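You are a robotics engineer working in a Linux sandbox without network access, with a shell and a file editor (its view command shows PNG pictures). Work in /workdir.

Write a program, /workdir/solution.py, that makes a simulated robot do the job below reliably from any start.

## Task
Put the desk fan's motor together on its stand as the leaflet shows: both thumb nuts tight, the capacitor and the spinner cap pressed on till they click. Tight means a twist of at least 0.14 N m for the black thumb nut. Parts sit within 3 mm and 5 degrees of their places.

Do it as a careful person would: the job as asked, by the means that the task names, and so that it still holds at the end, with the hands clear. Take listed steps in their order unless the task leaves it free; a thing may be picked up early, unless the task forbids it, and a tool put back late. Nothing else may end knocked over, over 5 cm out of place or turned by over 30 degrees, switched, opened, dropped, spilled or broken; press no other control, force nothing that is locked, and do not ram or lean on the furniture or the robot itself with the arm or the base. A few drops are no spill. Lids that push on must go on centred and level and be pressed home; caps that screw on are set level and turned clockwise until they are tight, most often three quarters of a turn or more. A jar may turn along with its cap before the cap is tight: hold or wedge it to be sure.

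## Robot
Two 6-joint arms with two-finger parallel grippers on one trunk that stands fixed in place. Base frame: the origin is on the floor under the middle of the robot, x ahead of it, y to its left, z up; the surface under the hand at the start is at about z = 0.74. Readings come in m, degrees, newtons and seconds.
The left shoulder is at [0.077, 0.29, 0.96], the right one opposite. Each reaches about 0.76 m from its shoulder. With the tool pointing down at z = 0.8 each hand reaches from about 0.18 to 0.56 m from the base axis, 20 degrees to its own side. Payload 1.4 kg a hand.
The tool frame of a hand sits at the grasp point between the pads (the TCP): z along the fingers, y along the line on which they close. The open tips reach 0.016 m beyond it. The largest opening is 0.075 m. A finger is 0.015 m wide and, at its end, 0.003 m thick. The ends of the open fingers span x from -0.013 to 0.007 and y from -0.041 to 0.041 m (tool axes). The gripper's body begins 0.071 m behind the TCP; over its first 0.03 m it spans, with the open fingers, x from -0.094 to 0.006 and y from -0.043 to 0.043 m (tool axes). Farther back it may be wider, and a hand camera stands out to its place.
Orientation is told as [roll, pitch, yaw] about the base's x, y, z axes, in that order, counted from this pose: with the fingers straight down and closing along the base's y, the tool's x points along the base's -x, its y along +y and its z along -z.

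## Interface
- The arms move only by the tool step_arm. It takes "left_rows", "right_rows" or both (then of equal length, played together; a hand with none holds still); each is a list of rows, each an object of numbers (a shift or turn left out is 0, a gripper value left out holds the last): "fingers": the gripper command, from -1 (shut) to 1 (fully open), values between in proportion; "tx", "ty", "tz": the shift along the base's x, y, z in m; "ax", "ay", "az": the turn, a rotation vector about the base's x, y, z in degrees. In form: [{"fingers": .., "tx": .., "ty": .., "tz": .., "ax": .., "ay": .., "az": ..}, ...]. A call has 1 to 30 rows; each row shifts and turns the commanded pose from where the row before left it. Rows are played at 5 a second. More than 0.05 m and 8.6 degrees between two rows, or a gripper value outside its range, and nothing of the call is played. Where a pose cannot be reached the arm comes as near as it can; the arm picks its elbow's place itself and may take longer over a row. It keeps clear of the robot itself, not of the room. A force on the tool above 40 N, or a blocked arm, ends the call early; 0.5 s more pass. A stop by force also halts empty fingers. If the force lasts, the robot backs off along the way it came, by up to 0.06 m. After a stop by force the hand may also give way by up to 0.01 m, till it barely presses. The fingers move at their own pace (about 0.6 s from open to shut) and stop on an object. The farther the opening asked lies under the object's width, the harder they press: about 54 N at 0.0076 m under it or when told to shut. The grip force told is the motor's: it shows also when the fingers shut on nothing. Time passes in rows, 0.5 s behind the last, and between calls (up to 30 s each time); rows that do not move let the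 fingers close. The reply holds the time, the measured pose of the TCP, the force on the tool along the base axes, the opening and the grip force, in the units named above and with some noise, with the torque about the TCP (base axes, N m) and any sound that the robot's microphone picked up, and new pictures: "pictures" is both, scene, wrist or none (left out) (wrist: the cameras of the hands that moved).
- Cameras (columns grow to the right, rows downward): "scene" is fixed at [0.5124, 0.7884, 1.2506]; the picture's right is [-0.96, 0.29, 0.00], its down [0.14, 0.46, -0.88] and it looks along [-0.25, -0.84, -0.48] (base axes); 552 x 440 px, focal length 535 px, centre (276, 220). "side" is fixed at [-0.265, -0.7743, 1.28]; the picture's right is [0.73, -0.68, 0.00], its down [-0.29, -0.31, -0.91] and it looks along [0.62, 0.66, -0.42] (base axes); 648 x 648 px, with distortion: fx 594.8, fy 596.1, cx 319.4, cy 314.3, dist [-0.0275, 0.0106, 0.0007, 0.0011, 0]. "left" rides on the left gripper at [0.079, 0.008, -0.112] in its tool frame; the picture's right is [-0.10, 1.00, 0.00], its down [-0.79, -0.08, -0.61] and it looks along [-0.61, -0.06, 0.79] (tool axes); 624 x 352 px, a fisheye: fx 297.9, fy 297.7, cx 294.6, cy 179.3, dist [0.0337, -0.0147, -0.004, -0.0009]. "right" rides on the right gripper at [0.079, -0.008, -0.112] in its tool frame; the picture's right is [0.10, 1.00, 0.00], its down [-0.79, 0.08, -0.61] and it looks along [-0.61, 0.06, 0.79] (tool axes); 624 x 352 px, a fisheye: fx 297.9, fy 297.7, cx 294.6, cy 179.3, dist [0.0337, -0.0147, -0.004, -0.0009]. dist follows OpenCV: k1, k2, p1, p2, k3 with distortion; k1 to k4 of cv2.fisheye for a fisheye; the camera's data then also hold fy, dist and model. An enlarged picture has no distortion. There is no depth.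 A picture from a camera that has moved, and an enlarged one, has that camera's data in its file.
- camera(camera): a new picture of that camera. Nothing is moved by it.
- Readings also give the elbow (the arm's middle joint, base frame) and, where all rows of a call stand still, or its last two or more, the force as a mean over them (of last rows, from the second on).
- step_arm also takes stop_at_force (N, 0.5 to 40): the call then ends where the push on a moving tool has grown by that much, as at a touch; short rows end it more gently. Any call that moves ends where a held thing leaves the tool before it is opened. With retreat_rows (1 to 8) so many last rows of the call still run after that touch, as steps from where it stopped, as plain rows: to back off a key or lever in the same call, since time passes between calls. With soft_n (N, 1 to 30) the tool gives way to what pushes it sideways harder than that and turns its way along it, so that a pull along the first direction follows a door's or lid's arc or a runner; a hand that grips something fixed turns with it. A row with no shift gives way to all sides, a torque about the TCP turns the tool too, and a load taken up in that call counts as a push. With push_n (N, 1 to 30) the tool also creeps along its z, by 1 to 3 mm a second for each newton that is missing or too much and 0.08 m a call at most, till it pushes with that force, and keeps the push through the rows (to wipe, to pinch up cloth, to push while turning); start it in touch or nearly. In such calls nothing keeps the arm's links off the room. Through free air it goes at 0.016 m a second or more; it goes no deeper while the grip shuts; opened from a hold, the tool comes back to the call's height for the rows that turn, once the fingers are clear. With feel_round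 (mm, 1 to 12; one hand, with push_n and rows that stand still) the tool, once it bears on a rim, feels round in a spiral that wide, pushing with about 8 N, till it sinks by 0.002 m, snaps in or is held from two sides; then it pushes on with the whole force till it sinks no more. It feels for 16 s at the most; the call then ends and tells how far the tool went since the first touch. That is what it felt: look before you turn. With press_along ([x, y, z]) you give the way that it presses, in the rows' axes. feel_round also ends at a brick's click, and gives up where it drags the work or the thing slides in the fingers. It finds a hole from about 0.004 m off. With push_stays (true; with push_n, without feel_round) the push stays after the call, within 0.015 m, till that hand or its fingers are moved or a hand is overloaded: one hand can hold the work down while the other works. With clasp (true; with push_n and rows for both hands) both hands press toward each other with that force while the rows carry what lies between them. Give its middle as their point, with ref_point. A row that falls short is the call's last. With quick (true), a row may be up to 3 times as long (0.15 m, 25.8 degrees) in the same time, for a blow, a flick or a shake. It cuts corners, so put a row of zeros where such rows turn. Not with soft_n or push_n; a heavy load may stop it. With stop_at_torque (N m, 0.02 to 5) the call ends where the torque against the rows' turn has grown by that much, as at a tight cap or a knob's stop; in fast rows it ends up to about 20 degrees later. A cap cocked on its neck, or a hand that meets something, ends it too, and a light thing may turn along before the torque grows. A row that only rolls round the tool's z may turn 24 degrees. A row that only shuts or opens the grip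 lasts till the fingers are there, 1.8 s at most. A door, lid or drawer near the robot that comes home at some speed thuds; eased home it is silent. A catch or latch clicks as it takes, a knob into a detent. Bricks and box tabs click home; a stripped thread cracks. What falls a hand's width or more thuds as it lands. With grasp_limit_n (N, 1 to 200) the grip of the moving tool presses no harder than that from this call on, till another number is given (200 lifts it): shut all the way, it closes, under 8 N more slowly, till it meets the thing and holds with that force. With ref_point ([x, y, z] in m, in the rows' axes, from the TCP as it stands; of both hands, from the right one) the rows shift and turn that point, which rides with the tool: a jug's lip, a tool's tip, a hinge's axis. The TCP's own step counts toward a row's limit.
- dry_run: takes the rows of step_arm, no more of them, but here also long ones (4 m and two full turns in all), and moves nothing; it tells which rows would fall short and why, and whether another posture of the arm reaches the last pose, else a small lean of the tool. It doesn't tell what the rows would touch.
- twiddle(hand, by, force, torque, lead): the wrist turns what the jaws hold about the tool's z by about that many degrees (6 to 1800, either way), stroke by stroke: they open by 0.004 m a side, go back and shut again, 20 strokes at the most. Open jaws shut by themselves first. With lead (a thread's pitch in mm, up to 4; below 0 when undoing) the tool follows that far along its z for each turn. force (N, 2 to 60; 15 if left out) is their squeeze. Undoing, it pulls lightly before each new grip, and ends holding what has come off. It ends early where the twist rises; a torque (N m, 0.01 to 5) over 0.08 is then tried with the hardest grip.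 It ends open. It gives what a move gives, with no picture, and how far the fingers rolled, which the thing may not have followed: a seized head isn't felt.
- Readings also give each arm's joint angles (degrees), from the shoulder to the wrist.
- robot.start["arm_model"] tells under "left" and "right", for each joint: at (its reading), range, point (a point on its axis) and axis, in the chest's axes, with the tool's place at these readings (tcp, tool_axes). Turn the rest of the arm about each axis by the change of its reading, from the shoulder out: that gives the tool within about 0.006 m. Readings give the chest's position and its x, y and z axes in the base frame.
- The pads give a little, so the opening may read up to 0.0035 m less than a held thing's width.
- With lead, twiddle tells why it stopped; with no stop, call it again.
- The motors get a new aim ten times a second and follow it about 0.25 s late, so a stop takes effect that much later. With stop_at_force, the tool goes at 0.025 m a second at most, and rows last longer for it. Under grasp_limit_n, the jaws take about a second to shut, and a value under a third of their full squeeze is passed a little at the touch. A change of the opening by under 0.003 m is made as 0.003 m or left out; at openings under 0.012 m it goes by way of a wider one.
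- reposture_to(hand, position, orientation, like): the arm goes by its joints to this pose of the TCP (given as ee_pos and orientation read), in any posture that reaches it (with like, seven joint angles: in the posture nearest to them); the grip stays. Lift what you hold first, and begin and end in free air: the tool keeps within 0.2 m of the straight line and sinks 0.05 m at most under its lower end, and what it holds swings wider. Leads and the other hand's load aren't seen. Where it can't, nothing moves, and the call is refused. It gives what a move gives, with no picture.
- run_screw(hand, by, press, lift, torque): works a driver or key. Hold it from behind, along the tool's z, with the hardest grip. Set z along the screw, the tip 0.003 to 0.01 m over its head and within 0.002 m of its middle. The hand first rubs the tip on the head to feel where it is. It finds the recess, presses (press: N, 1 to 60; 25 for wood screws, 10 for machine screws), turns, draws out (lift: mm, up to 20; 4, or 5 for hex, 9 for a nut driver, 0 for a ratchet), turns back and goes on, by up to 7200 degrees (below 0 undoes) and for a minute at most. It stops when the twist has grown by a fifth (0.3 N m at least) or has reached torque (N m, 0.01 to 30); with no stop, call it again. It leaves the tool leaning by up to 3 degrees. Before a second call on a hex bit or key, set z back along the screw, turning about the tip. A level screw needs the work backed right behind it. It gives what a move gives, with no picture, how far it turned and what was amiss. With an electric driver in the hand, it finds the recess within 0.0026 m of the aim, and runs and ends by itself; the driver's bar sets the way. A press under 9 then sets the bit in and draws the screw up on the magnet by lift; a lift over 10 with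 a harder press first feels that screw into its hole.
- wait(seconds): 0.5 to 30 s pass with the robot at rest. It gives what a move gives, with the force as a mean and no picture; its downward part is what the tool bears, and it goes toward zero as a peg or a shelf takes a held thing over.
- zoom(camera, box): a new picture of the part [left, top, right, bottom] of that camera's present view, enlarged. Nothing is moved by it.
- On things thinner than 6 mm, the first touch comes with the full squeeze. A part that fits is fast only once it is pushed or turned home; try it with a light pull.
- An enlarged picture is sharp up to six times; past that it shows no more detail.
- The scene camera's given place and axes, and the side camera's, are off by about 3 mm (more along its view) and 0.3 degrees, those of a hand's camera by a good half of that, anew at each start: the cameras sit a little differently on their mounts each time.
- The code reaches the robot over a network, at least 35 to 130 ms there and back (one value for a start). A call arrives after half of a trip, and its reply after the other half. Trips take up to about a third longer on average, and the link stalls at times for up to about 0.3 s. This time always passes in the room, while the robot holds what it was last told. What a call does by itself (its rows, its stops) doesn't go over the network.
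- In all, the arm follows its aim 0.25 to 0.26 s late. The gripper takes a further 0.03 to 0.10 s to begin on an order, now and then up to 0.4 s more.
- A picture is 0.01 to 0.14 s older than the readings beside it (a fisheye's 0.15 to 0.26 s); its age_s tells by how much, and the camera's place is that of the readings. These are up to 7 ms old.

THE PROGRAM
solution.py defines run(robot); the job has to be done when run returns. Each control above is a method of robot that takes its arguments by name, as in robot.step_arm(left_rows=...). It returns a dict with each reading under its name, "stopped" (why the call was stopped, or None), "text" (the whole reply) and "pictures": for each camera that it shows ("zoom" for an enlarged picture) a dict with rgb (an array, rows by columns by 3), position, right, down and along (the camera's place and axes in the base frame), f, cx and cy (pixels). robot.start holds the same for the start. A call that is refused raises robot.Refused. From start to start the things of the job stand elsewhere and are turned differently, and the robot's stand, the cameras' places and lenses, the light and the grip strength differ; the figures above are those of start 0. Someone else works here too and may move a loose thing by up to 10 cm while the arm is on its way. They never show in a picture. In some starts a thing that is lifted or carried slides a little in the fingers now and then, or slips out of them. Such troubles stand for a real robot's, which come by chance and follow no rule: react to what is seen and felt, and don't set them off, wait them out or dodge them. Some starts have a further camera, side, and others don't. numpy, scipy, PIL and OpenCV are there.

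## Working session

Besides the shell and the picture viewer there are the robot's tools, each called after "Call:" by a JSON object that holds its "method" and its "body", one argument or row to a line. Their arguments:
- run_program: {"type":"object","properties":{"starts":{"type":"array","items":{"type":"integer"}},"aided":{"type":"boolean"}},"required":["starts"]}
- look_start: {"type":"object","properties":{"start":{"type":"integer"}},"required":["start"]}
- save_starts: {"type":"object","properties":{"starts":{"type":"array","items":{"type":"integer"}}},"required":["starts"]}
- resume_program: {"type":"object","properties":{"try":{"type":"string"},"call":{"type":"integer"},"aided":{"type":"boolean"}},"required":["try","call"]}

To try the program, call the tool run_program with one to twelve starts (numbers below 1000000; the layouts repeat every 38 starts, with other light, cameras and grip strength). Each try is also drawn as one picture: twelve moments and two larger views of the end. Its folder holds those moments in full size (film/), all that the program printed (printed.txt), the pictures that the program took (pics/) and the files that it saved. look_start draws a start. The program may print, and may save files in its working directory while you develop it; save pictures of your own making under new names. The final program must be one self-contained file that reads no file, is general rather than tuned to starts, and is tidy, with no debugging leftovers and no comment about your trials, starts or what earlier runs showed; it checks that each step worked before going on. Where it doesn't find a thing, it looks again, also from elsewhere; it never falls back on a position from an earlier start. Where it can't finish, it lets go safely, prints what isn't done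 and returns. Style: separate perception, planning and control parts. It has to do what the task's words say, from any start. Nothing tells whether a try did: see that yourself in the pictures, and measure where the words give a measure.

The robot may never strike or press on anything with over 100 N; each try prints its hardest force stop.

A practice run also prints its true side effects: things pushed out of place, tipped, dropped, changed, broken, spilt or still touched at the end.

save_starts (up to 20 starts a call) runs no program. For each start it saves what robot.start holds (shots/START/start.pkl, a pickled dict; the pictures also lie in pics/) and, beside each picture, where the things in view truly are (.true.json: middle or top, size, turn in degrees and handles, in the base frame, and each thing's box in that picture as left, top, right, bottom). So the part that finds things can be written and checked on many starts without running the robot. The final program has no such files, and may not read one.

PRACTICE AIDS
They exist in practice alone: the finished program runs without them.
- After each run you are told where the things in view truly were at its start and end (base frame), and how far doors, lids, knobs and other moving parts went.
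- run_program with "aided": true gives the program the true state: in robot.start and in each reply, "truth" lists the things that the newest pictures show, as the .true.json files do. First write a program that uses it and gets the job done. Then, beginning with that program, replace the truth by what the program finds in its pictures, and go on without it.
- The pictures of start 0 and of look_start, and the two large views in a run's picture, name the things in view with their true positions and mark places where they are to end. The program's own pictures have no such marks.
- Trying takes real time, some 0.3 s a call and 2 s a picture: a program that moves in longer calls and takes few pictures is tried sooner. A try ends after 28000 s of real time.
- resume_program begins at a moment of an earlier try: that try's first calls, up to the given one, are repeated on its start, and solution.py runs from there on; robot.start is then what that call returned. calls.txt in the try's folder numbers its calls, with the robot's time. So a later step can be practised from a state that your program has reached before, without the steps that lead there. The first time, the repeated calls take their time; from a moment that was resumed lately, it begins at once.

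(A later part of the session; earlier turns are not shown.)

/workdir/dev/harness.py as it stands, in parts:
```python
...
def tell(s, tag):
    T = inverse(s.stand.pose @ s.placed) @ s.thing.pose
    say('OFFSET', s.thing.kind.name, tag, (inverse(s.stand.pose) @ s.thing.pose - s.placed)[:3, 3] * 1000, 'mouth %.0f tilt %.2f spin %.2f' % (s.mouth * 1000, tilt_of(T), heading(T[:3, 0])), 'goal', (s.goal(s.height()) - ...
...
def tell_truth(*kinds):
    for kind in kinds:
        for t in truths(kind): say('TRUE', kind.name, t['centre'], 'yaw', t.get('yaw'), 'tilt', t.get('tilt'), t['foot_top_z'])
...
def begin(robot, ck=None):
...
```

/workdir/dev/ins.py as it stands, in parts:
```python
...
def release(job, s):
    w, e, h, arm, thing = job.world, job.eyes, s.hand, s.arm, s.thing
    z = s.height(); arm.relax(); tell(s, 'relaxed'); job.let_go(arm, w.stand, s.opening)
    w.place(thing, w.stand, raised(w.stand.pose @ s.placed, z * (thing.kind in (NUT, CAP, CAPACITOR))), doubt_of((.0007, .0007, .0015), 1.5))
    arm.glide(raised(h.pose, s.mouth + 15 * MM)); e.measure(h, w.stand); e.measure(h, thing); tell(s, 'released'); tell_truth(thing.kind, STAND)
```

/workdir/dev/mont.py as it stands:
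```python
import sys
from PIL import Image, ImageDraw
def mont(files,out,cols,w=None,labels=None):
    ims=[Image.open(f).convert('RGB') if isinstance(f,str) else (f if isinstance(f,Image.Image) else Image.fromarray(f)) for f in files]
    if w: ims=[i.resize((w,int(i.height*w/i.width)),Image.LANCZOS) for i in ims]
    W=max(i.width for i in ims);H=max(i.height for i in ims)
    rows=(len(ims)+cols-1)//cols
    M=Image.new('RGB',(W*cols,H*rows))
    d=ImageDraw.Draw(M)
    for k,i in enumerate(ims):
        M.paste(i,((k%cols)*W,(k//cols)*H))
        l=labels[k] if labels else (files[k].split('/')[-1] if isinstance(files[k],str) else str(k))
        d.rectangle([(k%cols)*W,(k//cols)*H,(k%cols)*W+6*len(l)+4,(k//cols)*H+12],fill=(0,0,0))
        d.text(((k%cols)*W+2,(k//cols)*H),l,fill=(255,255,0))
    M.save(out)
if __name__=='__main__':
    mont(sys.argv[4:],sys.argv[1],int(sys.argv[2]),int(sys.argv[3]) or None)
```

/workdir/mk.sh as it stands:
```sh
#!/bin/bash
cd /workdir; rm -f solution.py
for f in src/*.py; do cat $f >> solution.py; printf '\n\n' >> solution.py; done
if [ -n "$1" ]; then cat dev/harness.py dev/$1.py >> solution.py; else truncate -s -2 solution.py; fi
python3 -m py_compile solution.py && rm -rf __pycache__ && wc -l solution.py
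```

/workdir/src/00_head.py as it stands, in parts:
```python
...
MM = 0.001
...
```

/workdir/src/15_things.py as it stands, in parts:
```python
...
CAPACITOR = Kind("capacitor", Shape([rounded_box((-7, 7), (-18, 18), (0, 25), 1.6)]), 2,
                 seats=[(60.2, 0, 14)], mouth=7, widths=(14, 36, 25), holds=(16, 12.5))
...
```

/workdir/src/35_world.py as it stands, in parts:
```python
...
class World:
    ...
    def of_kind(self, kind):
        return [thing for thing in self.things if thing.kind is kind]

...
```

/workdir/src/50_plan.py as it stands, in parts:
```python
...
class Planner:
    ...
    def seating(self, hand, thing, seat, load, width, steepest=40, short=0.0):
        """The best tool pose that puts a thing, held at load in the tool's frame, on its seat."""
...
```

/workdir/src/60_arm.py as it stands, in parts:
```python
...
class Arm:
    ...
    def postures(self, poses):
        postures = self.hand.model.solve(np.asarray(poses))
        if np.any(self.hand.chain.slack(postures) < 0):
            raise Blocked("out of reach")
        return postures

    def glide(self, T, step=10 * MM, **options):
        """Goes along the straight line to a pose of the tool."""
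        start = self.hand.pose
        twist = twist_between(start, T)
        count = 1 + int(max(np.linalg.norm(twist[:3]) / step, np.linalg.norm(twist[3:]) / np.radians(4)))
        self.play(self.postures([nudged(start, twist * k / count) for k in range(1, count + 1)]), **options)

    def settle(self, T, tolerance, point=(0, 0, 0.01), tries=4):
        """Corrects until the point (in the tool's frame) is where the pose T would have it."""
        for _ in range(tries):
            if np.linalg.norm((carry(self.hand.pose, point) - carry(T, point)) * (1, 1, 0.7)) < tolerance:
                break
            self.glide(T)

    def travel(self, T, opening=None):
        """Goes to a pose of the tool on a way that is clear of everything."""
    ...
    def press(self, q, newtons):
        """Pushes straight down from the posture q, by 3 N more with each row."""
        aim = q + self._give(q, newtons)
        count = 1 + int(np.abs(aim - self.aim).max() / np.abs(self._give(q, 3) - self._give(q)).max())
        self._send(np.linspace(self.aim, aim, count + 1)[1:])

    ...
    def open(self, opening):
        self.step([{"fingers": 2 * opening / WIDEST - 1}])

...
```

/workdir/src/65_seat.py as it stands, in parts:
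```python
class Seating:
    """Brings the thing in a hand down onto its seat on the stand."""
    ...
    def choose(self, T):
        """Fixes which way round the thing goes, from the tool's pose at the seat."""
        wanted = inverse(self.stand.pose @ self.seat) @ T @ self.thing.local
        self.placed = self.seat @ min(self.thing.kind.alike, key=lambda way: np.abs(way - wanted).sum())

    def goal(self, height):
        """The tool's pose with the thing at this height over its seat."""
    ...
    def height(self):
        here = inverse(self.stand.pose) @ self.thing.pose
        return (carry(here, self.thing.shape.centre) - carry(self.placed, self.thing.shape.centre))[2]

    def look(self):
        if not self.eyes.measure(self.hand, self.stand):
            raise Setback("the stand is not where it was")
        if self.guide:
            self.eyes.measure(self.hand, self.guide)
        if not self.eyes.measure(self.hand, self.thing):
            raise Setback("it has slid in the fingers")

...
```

```bash
cd /workdir && f() { grep -E "OFFSET|TRUE|grasp |SETBACK|click|does not" $1 | grep -v "before\|TRUE stand" | sed -E 's/ +/ /g; s/mouth [0-9]* //; s/goal.*//' | cut -c1-170; }; f runs/024_start31/dev.txt; echo; f runs/025_start0/dev.txt | tail -32; grep -E "SETBACK|identif" runs/025_start34/dev.txt | cut -c1-200
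```

```text
[201 371] TRUE fan blade [0.462, -0.237, 0.761] yaw -95.0 tilt 0 [0.748, 0.774]
[203 385] SETBACK not there
[208 392] TRUE fan blade [0.462, -0.237, 0.761] yaw -95.0 tilt 0 [0.748, 0.774]
[217 413] grasp fan blade 3.118565659368738 20.074770062878873 [ 7.06 -0. 32.42]
[223 419] OFFSET fan blade after look [-2.62 0.09 51.49] tilt 0.18 spin 0.73 
[229 428] OFFSET fan blade after sink [-0.05 2.05 -0.22] tilt 0.21 spin 0.15 
[230 429] OFFSET fan blade relaxed [-0.28 2.71 0.5 ] tilt 0.37 spin 0.09 
[234 432] OFFSET fan blade released [-0.01 0.56 -0.52] tilt 0.02 spin 0.29 
[234 432] TRUE fan blade [0.437, 0.037, 0.843] yaw -60.0 tilt 0 [0.83, 0.856]
[237 440] TRUE spinner cap [0.404, 0.366, 0.758] yaw -146.0 tilt 0 [0.748, 0.769]
[242 451] grasp spinner cap 1.6032593041110876 0.08999251667069345 [ 0.9 0. 18.47]
[248 459] OFFSET spinner cap after look [-1.12 1.89 24.82] tilt 0.30 spin 0.04 
[252 471] OFFSET spinner cap after stir [-0.03 -1.26 2.69] tilt 0.52 spin -0.17 
[252 471] OFFSET spinner cap after sink [-0.03 -1.26 2.69] tilt 0.52 spin -0.17 
[253 472] OFFSET spinner cap press 3 [ 0.47 -0.48 0.23] tilt 0.33 spin -0.22 
[253 472] TRUE spinner cap [0.438, 0.048, 0.868] yaw 87.0 tilt 1 [0.857, 0.878]
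[254 473] OFFSET spinner cap press 6 [ 0.77 -0.2 -0.26] tilt 0.28 spin -0.12 
[254 473] TRUE spinner cap [0.438, 0.048, 0.867] yaw 87.0 tilt 1 [0.857, 0.878]
[255 474] OFFSET spinner cap press 10 [ 0.92 -0.49 -0.76] tilt 0.30 spin -0.11 
[255 474] TRUE spinner cap [0.439, 0.047, 0.867] yaw 87.0 tilt 1 [0.857, 0.878]
[256 476] OFFSET spinner cap press 14 [ 0.54 -1.2 -2.2 ] tilt 0.52 spin -0.13 
[256 476] TRUE spinner cap [0.438, 0.047, 0.866] yaw 87.0 tilt 1 [0.856, 0.877]
[257 477] OFFSET spinner cap press 18 [ 0.28 -0.96 -2.73] tilt 0.56 spin -0.06 
[257 477] TRUE spinner cap [0.438, 0.047, 0.866] yaw 87.0 tilt 1 [0.856, 0.877]
[258 478] OFFSET spinner cap press 22 [ 0.04 -0.98 -3.53] tilt 0.56 spin -0.14 
[258 478] TRUE spinner cap [0.438, 0.047, 0.866] yaw 87.0 tilt 1 [0.856, 0.877]
[259 479] OFFSET spinner cap press 27 [-0.56 -1.12 -4.69] tilt 0.81 spin -0.11 
[259 479] TRUE spinner cap [0.438, 0.047, 0.866] yaw 87.0 tilt 1 [0.856, 0.877]
[260 480] OFFSET spinner cap press 32 [-1.86 -1.41 -8.41] tilt 1.36 spin -0.09 
[260 480] TRUE spinner cap [0.439, 0.047, 0.866] yaw 87.0 tilt 1 [0.856, 0.877]
[261 482] OFFSET spinner cap press 37 [ -2.64 -1.53 -12.23] tilt 1.45 spin -0.05 
[261 482] TRUE spinner cap [0.439, 0.047, 0.866] yaw 85.0 tilt 1 [0.856, 0.877]
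[262 483] OFFSET spinner cap relaxed [ 1.34 0.56 -2.03] tilt 0.13 spin -0.08 
[266 486] OFFSET spinner cap released [ -0.08 -0.59 -10.07] tilt 4.23 spin 0.01 
[266 486] TRUE spinner cap [0.438, 0.046, 0.866] yaw 85.0 tilt 0 [0.856, 0.877]

[63 123] OFFSET capacitor after stir [-0.05 0.51 5.84] tilt 0.35 spin -0.14 
[63 123] OFFSET capacitor after sink [-0.05 0.51 5.84] tilt 0.35 spin -0.14 
[68 134] OFFSET capacitor after stir [-0.19 0.4 6.05] tilt 0.16 spin -0.16 
[68 134] OFFSET capacitor after sink [-0.19 0.4 6.05] tilt 0.16 spin -0.16 
[71 135] OFFSET capacitor after look [ 1.43 0.22 12.01] tilt 0.17 spin -0.14 
[78 150] OFFSET capacitor after stir [-0.16 -0.07 5.84] tilt 0.30 spin -0.29 
[78 150] OFFSET capacitor after sink [-0.16 -0.07 5.84] tilt 0.30 spin -0.29 
[84 162] OFFSET capacitor after stir [ 3.22 -0.04 6.39] tilt 0.34 spin 0.55 
[84 162] OFFSET capacitor after sink [ 3.22 -0.04 6.39] tilt 0.34 spin 0.55 
[85 163] it does not go in
[85 163] TRUE capacitor [0.418, 0.029, 0.779] yaw 70.0 tilt 1 [0.767, 0.792]
[86 164] OFFSET capacitor press 3 [3.78 6.39 8.19] tilt 1.29 spin -0.06 
[86 164] TRUE capacitor [0.414, 0.033, 0.776] yaw 69.0 tilt 2 [0.763, 0.789]
[87 165] OFFSET capacitor press 6 [4.84 8.51 5.65] tilt 1.94 spin -0.06 
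[87 165] TRUE capacitor [0.412, 0.034, 0.774] yaw 69.0 tilt 3 [0.761, 0.787]
[88 166] OFFSET capacitor press 10 [5.23 9.32 4.83] tilt 2.16 spin -0.04 
[88 166] TRUE capacitor [0.412, 0.034, 0.774] yaw 69.0 tilt 3 [0.761, 0.787]
[89 168] OFFSET capacitor press 14 [ 5.29 10.58 3.63] tilt 2.32 spin -0.25 
[89 168] TRUE capacitor [0.412, 0.034, 0.774] yaw 69.0 tilt 2 [0.761, 0.787]
[90 169] OFFSET capacitor press 18 [ 5.89 10.75 2.69] tilt 2.51 spin -0.36 
[90 169] TRUE capacitor [0.412, 0.034, 0.774] yaw 69.0 tilt 3 [0.761, 0.787]
[91 170] OFFSET capacitor press 22 [ 5.46 11.42 1.79] tilt 2.51 spin -0.36 
[91 170] TRUE capacitor [0.412, 0.034, 0.774] yaw 69.0 tilt 3 [0.761, 0.787]
[92 171] OFFSET capacitor press 27 [ 5.73 14.26 -0.75] tilt 3.19 spin -0.70 
[92 171] TRUE capacitor [0.412, 0.034, 0.774] yaw 69.0 tilt 3 [0.761, 0.787]
[93 173] OFFSET capacitor press 32 [ 6.55 15.44 -2.96] tilt 3.68 spin -0.93 
[93 173] TRUE capacitor [0.412, 0.034, 0.774] yaw 68.0 tilt 3 [0.76, 0.787]
[94 174] OFFSET capacitor press 37 [ 6.86 17.24 -7.05] tilt 4.14 spin -1.04 
[94 174] TRUE capacitor [0.412, 0.034, 0.774] yaw 68.0 tilt 3 [0.76, 0.787]
[95 176] OFFSET capacitor relaxed [5.04 8.8 5.47] tilt 2.26 spin -1.06 
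[99 178] OFFSET capacitor released [-0. -0. -7.08] tilt 0.00 spin -0.00 
[99 178] TRUE capacitor [0.412, 0.032, 0.772] yaw 68.0 tilt 22 [0.754, 0.79]
[18 37] identify capacitor [('0.96', 0), ('0.96', 0), ('0.96', 0), ('0.79', 89), ('0.53', 24), ('0.53', 21), ('0.45', 16), ('0.42', 92)] t 3.5
[18 37] identified capacitor [259.89 240.   760.55] 0.029766790276664686
[18 37] SETBACK no grasp
[23 63] identify capacitor [('0.96', 0), ('0.96', 0), ('0.96', 0), ('0.80', 89), ('0.57', 28), ('0.51', 21), ('0.45', 15), ('0.42', 95)] t 3.2
[23 63] identified capacitor [259.83 240.63 760.51] 0.019050578855455913
[23 63] SETBACK no grasp
[28 84] identify capacitor [('0.97', 0), ('0.97', 0), ('0.97', 0), ('0.81', 89), ('0.54', 22), ('0.49', 21), ('0.41', 94), ('0.40', 23)] t 3.4
[28 84] identified capacitor [259.94 240.28 760.53] 0.018289879247000092
[28 84] SETBACK no grasp
```

```bash
cd /workdir && grep -E "^\[2(5[1-9]|6[0-2]) .*step" runs/024_start31/dev.txt | sed -E 's/ +/ /g' | cut -c1-220; grep -E "OFFSET" runs/025_start0/dev.txt | head -16 | sed -E 's/ +/ /g; s/mouth [0-9]* //; s/goal.*//' | cut -c1-170; grep -E "match|identify" runs/024_start31/dev.txt | cut -c1-100 | head -30; python3 dev/mont.py v/a.png 3 520 $(ls runs/025_start0/pics/*zoom.png | tail -5 | head -3) $(ls runs/024_start31/pics/*zoom.png | tail -5 | sed -n '1p;2p;5p')
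```

```text
[251 464] step l 2 [439.2 50.9 882.9] F [3.2, -1.3, 4.3] M [-0.02, 0.05, -0.03] g 22.4 
[252 471] step l 29 [436.9 51.9 875.7] F [4.3, -1.9, 0.1] M [0.04, 0.02, 0.0] g 22.4 
[253 472] step l 3 [438. 52.5 873.2] F [0.5, -0.7, 2.5] M [0.01, -0.05, 0.03] g 22.4 
[254 473] step l 3 [438.4 52.5 872.7] F [0.5, -1.2, 5.0] M [-0.03, -0.01, 0.02] g 22.4 
[255 474] step l 3 [437.8 51.5 872.2] F [1.6, -1.6, 10.5] M [-0.02, -0.02, 0.01] g 22.4 
[256 476] step l 3 [437.1 51.4 870.8] F [1.1, -1.2, 13.1] M [-0.03, -0.02, -0.04] g 22.4 ['heard: snap']
[257 477] step l 3 [436.8 51.2 870.3] F [0.6, -0.3, 16.6] M [-0.02, -0.03, -0.05] g 22.4 
[258 478] step l 3 [436.5 51.2 869.5] F [-2.2, 1.9, 19.0] M [-0.03, -0.11, -0.02] g 22.4 
[259 479] step l 3 [436.3 51.9 868.4] F [-1.2, 0.5, 23.4] M [0.0, -0.12, -0.02] g 22.4 
[260 480] step l 3 [435.5 52.9 864.8] F [0.0, -0.4, 27.0] M [0.0, -0.13, -0.01] g 22.4 
[261 482] step l 3 [434.2 52.4 861. ] F [-3.2, 1.9, 30.8] M [-0.09, -0.25, -0.08] g 22.4 
[262 483] step l 6 [438.3 51.1 870.9] F [-2.9, 2.3, 2.1] M [0.01, -0.05, -0.01] g 22.4 
[30 60] OFFSET capacitor after look [ 0.06 -0.14 21.66] tilt 0.46 spin -0.02 
[31 64] OFFSET capacitor before sink [-0.25 -0.82 10.02] tilt 0.09 spin 0.00 
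[32 65] OFFSET capacitor before stir [-0.1 0.11 6.67] tilt 0.11 spin 0.03 
[33 71] OFFSET capacitor after stir [-0.49 -0.27 6.33] tilt 0.36 spin -0.11 
[33 71] OFFSET capacitor after sink [-0.49 -0.27 6.33] tilt 0.36 spin -0.11 
[36 74] OFFSET capacitor before sink [-0.05 -0.07 8.6 ] tilt 0.17 spin -0.03 
[38 76] OFFSET capacitor before stir [-0. 0.24 5.17] tilt 0.14 spin -0.02 
[39 83] OFFSET capacitor after stir [-0.34 -0.15 6.25] tilt 0.30 spin 0.05 
[39 83] OFFSET capacitor after sink [-0.34 -0.15 6.25] tilt 0.30 spin 0.05 
[42 84] OFFSET capacitor after look [ 0.78 -0.68 10.26] tilt 0.35 spin 0.07 
[45 88] OFFSET capacitor before sink [ 0.04 -0.33 8.96] tilt 0.04 spin 0.05 
[47 91] OFFSET capacitor before stir [0.4 0.47 5.45] tilt 0.20 spin 0.03 
[48 97] OFFSET capacitor after stir [-0.73 0.3 6.04] tilt 0.17 spin -0.44 
[48 97] OFFSET capacitor after sink [-0.73 0.3 6.04] tilt 0.17 spin -0.44 
[50 100] OFFSET capacitor before sink [-0.34 -0.35 8.6 ] tilt 0.11 spin -0.05 
[52 102] OFFSET capacitor before stir [0.1 0.53 5.52] tilt 0.18 spin -0.06 
[201 371] identify fan blade [('0.16', 9), ('0.15', 4), ('0.14', 17), ('0.13', 6), ('0.13', 10), ('0
[203 385] match fan blade score 0.11 share 0.85 inn [-1.07  2.23 -2.35 -0.12 -0.29 -0.07] sd [1.36 1
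[208 392] identify fan blade [('0.89', 0), ('0.21', 18), ('0.13', 4), ('0.13', 5), ('0.13', 5), ('0.
[210 404] match fan blade score 0.85 share 0.89 inn [-0.26 -0.46 -0.21 -0.02 -0.16  0.06] sd [1.14 0
[219 415] match fan blade score 0.77 share 0.96 inn [ 0.77  0.55  0.44 -0.04 -0.19 -0.35] sd [0.97 0
[221 419] match stand score 0.71 share 0.48 inn [ 0.36 -0.69 -0.84  0.03  0.18 -0.09] sd [1.17 1.1  
[222 419] match rotor score 0.57 share 0.33 inn [-0.49 -1.4   0.07 -0.15 -0.5  -0.37] sd [0.29 0.31 
[223 419] match fan blade score 0.74 share 0.95 inn [ 0.03  0.33 -0.28 -0.1   0.02  0.21] sd [0.16 0
[233 432] match stand score 0.68 share 0.19 inn [-0.59  1.78  0.43  0.14  0.32  0.13] sd [0.42 0.43 
[234 432] match fan blade score 0.78 share 0.95 inn [ 0.48  0.54 -0.67  0.04 -0.02  0.29] sd [0.74 0
[237 440] identify spinner cap [('0.87', 1), ('0.67', 179), ('0.58', 151), ('0.57', 160), ('0.57', 1
[239 446] match spinner cap score 0.80 share 0.81 inn [ 0.29  0.48 -0.52  0.17 -0.78 -3.76] sd [ 1.1
[244 453] match spinner cap score 0.63 share 0.85 inn [ 0.43 -0.01 -0.97  0.18  0.27 -1.49] sd [1.2 
[246 459] match stand score 0.76 share 0.19 inn [-0.98 -0.39 -0.56 -0.61  1.09 -0.27] sd [1.15 1.16 
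[247 459] match rotor score 0.52 share 0.03 inn [ 0.91 -0.56  0.33 -0.78 -0.82  0.4 ] sd [0.28 0.29 
[248 459] match spinner cap score 0.64 share 0.84 inn [-0.01  0.02  0.06  0.03  0.13  1.82] sd [0.26
[265 486] match stand score 0.75 share 0.19 inn [ 0.45  0.41  0.44 -0.93  0.36  0.07] sd [0.49 0.5  
[266 486] match spinner cap score 0.62 share 0.72 inn [-0.65 -0.52  2.54 -4.16  3.73 -0.2 ] sd [0.73
```

View /workdir/v/a.png

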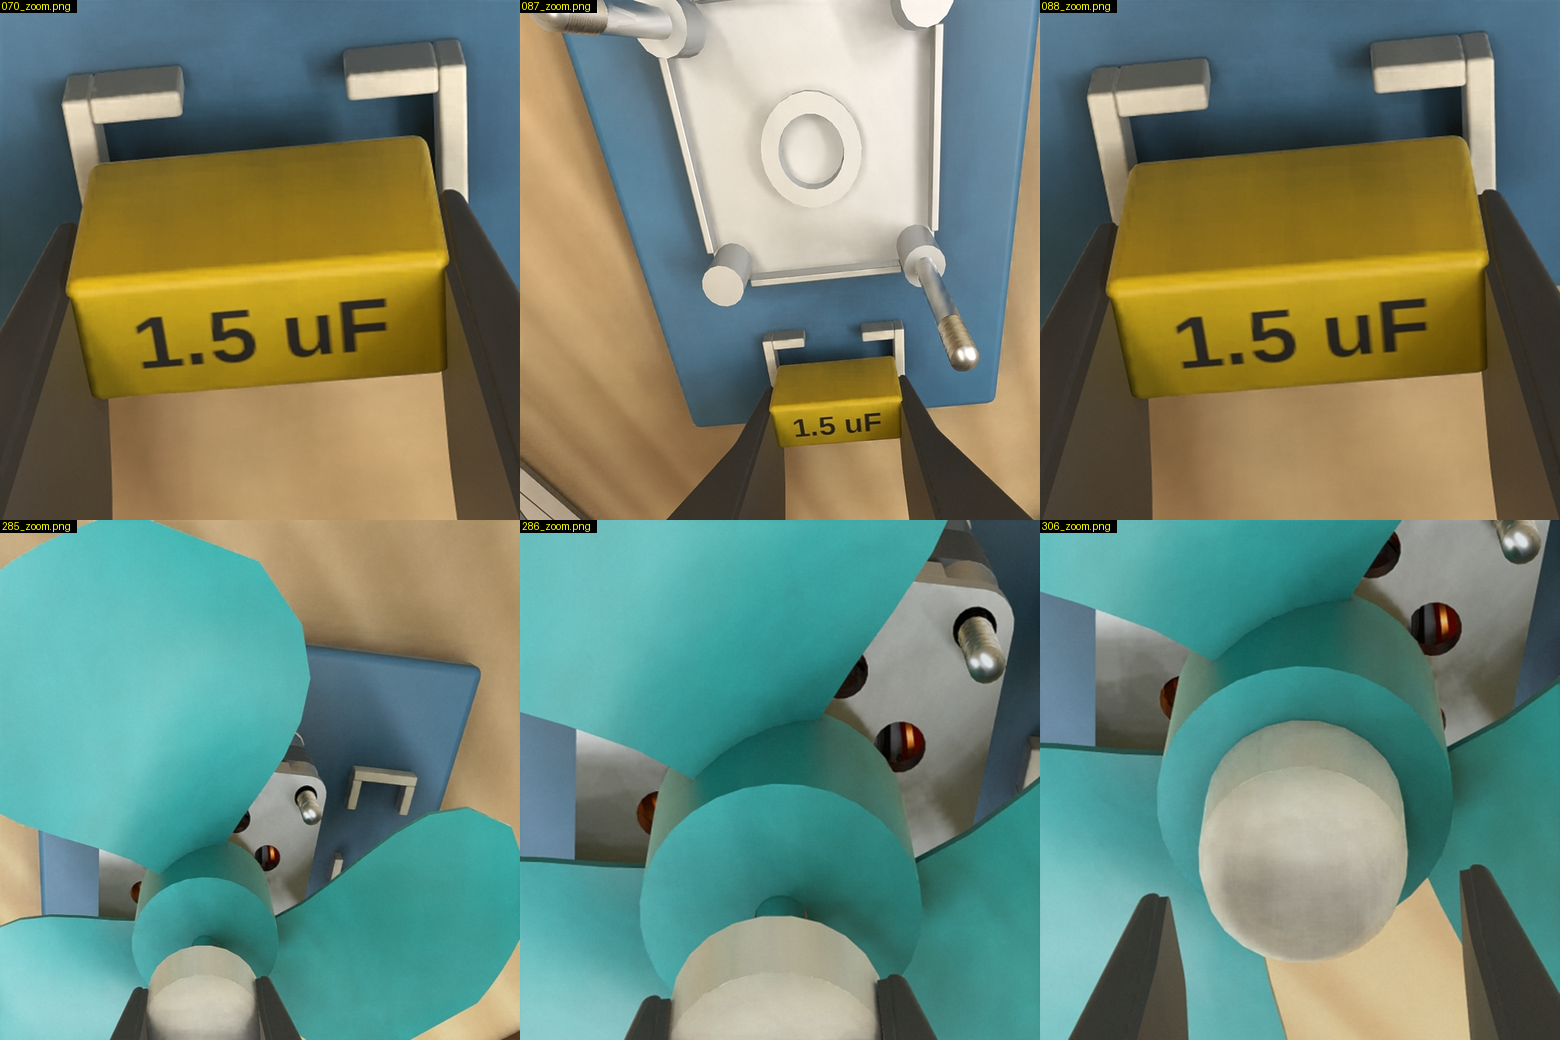

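```bash
cd /workdir && grep CHECK runs/025_start0/dev.txt; cat > dev/x3.py <<'E'
exec(open('/workdir/dev/ins.py').read())
@guarded
def run(robot):
    job = begin(robot, '/workdir/runs/025_start0/ck_held.pkl'); w, e, P = job.world, job.eyes, job.planner; L, R = job.arms; one = lambda k: w.of_kind(k)[0]
    th = one(CAPACITOR); h = L.hand; r = P.seating(h, th, CAPACITOR.seats[0], th.local, 0.036); s = Seating(L, e, CAPACITOR.seats[0], None); s.choose(r.pose); s.opening = r.opening
    L.travel(s.goal(0.02)); s.look(); L.glide(s.goal(0.010), 6 * MM); L.settle(s.goal(0.010), 0.5 * MM, th.local[:3, 3], 4); L.glide(s.goal(0.0045), 6 * MM, push=1.0); tell(s, 'peck'); tell_truth(CAPACITOR)
    s.look(); tell_truth(CAPACITOR); job.robot.camera(camera='scene')
    q = L.postures(s.goal(s.height()))
    for n in (3, 6, 9, 12, 16, 20):
        L.press(q, n); tell(s, 'press %d' % n); tell_truth(s.thing.kind)
        if 'heard' in L.text: break
    s.look(); release(job, s)
E
./mk.sh x3
```

```text
[16 30] CHECKPOINT survey call 16
[27 52] CHECKPOINT held call 27
[85 163] CHECKPOINT over call 85
[99 178] CHECKPOINT after_cap call 99
1707 solution.py
```

Call:
{"method": "resume_program", "body": {
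  "try": "025_start0",
  "call": 27,
  "aided": true
}}

```text
start 0: the program ran to its end; ended at 77 s after 19 calls; force stops 0; side effects: fan capacitor is still touched; picture: runs/026_start0/film.png
truly, at the start (base frame, m): blue motor stand middle [0.4, -0.017, 0.783], turned 69.0 degrees; bronze bush middle [0.361, 0.157, 0.756], turned 90.0 degrees; wound stator middle [0.252, -0.223, 0.763], turned 100.0 degrees; rotor with its shaft middle [0.455, 0.225, 0.804], turned -90.0 degrees; red fibre collar middle [0.433, 0.322, 0.746], turned -2.0 degrees; front motor shell middle [0.2, -0.393, 0.755], turned -174.0 degrees; teal fan blade middle [0.427, -0.38, 0.761], turned 163.0 degrees; black thumb nut middle [0.373, 0.288, 0.754], turned 81.0 degrees; black thumb nut middle [0.325, 0.189, 0.754], turned -90.0 degrees; yellow run capacitor middle [0.26, 0.189, 0.76], turned -90.0 degrees; white spinner cap middle [0.224, 0.306, 0.754], turned 163.0 degrees; small fan parts board middle [0.36, 0.225, 0.752], turned -90.0 degrees; large fan parts board middle [0.365, -0.339, 0.744], turned -94.0 degrees; fan motor leaflet middle [0.651, -0.118, 0.873], turned -91.0 degrees; red t-shirt middle [0.641, 0.239, 0.772], its own corners (two of the hem, then the upper outer ends) [[0.637, 0.318, 0.741], [0.645, 0.246, 0.741], [0.543, 0.19, 0.741], [0.718, 0.294, 0.741]], the middle of its top edge [0.619, 0.155, 0.745], 20% lying open; steel test chassis middle [0.53, 0.1, 1.391], turned -90.0 degrees
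truly, at the end (base frame, m): blue motor stand middle [0.4, -0.017, 0.783], turned 69.0 degrees; bronze bush middle [0.361, 0.157, 0.756], turned 90.0 degrees; wound stator middle [0.252, -0.223, 0.763], turned 100.0 degrees; rotor with its shaft middle [0.455, 0.225, 0.804], turned -90.0 degrees; red fibre collar middle [0.433, 0.322, 0.746], turned -2.0 degrees; front motor shell middle [0.2, -0.393, 0.755], turned -174.0 degrees; teal fan blade middle [0.427, -0.38, 0.761], turned 163.0 degrees; black thumb nut middle [0.373, 0.288, 0.754], turned 81.0 degrees; black thumb nut middle [0.325, 0.189, 0.754], turned -90.0 degrees; yellow run capacitor middle [0.418, 0.028, 0.773], turned 69.0 degrees; white spinner cap middle [0.224, 0.306, 0.754], turned 163.0 degrees; small fan parts board middle [0.36, 0.225, 0.752], turned -90.0 degrees; large fan parts board middle [0.365, -0.339, 0.744], turned -94.0 degrees; fan motor leaflet middle [0.651, -0.118, 0.873], turned -91.0 degrees; red t-shirt middle [0.641, 0.239, 0.772], its own corners (two of the hem, then the upper outer ends) [[0.637, 0.318, 0.741], [0.645, 0.246, 0.741], [0.543, 0.19, 0.741], [0.718, 0.294, 0.741]], the middle of its top edge [0.619, 0.155, 0.745], 20% lying open; mug middle [0.02, -0.71, 0.847], turned 110.0 degrees
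Traceback (most recent call last):
  File "solution.py", line 1692, in run
    try: body(robot)
         ~~~~^^^^^^^
  File "solution.py", line 1707, in run
    s.look(); release(job, s)
    ~~~~~~^^
  File "solution.py", line 1636, in g
    r = f(self, *a, **k); tell(self, 'after ' + name); return r
  File "solution.py", line 1464, in look
    raise Setback("the stand is not where it was")
<run_path>.Setback: the stand is not where it was

calls 46 sim 76.5 real 100 cpu 8
```

```bash
cd /workdir && f() { grep -E "OFFSET|TRUE|grasp |SETBACK|heard|does not" $1 | grep -v "before\|TRUE stand" | sed -E 's/ +/ /g; s/mouth [0-9]* //; s/goal.*//' | cut -c1-170; }; f runs/026_start0/dev.txt
```

```text
[30 59] OFFSET capacitor after look [-0.87 -1.09 22.48] tilt 0.20 spin -0.18 
[36 68] OFFSET capacitor peck [-0.27 -0. 6.55] tilt 0.13 spin -0.12 
[36 68] TRUE capacitor [0.418, 0.028, 0.774] yaw 69.0 tilt 1 [0.761, 0.786]
[38 68] OFFSET capacitor after look [ 0.74 -0.09 6.86] tilt 0.25 spin -0.18 
[38 68] TRUE capacitor [0.418, 0.028, 0.774] yaw 69.0 tilt 1 [0.761, 0.786]
[40 70] OFFSET capacitor press 3 [1.42 0.26 6.91] tilt 0.30 spin -0.01 
[40 70] TRUE capacitor [0.418, 0.028, 0.774] yaw 69.0 tilt 1 [0.761, 0.786]
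[41 72] OFFSET capacitor press 6 [1.36 1.39 5.9 ] tilt 0.54 spin -0.10 
[41 72] TRUE capacitor [0.418, 0.028, 0.774] yaw 69.0 tilt 1 [0.761, 0.786]
[42 73] OFFSET capacitor press 9 [1.09 1.52 4.97] tilt 0.41 spin -0.17 
[42 73] TRUE capacitor [0.418, 0.028, 0.774] yaw 69.0 tilt 1 [0.761, 0.786]
[43 74] OFFSET capacitor press 12 [1.43 2.1 4.45] tilt 0.63 spin -0.10 
[43 74] TRUE capacitor [0.418, 0.028, 0.774] yaw 69.0 tilt 1 [0.761, 0.786]
[44 75] OFFSET capacitor press 16 [1.52 2.95 3.3 ] tilt 0.72 spin -0.18 
[44 75] TRUE capacitor [0.418, 0.028, 0.774] yaw 69.0 tilt 1 [0.761, 0.786]
[45 76] OFFSET capacitor press 20 [1.85 3.37 2.45] tilt 0.89 spin -0.12 
[45 76] TRUE capacitor [0.418, 0.028, 0.773] yaw 69.0 tilt 1 [0.761, 0.786]
```

```bash
cd /workdir && grep match runs/026_start0/dev.txt | cut -c1-160; python3 dev/mont.py v/a.png 2 760 $(ls runs/026_start0/ov/*.jpg | sed -n '1p;3p;4p;5p')
```

```text
[29 59] match stand score 0.80 share 0.79 inn [ 0.58  0.38  1.03 -0.13 -0.18  0.04] sd [1.73 1.37 1.41 0.28 0.29 0.19] t 1.4
[30 59] match capacitor score 0.85 share 0.83 inn [-0.06 -0.16  0.21 -0.1  -0.22 -0.21] sd [0.17 0.3  0.5  0.3  0.32 0.29] t 0.3
[37 68] match stand score 0.79 share 0.75 inn [-0.07 -0.44 -0.1  -0.09 -0.07  0.01] sd [0.46 0.4  0.38 0.12 0.13 0.12] t 0.4
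[38 68] match capacitor score 0.87 share 0.83 inn [-0.09 -0.08  0.01 -0.15  0.17  0.03] sd [0.13 0.23 0.38 0.21 0.23 0.2 ] t 0.3
[46 76] match stand score 0.31 share 0.79 inn [-1.24  0.44 -0.95 -0.71  0.93 -0.07] sd [0.34 0.29 0.27 0.1  0.1  0.09] t 0.3
```

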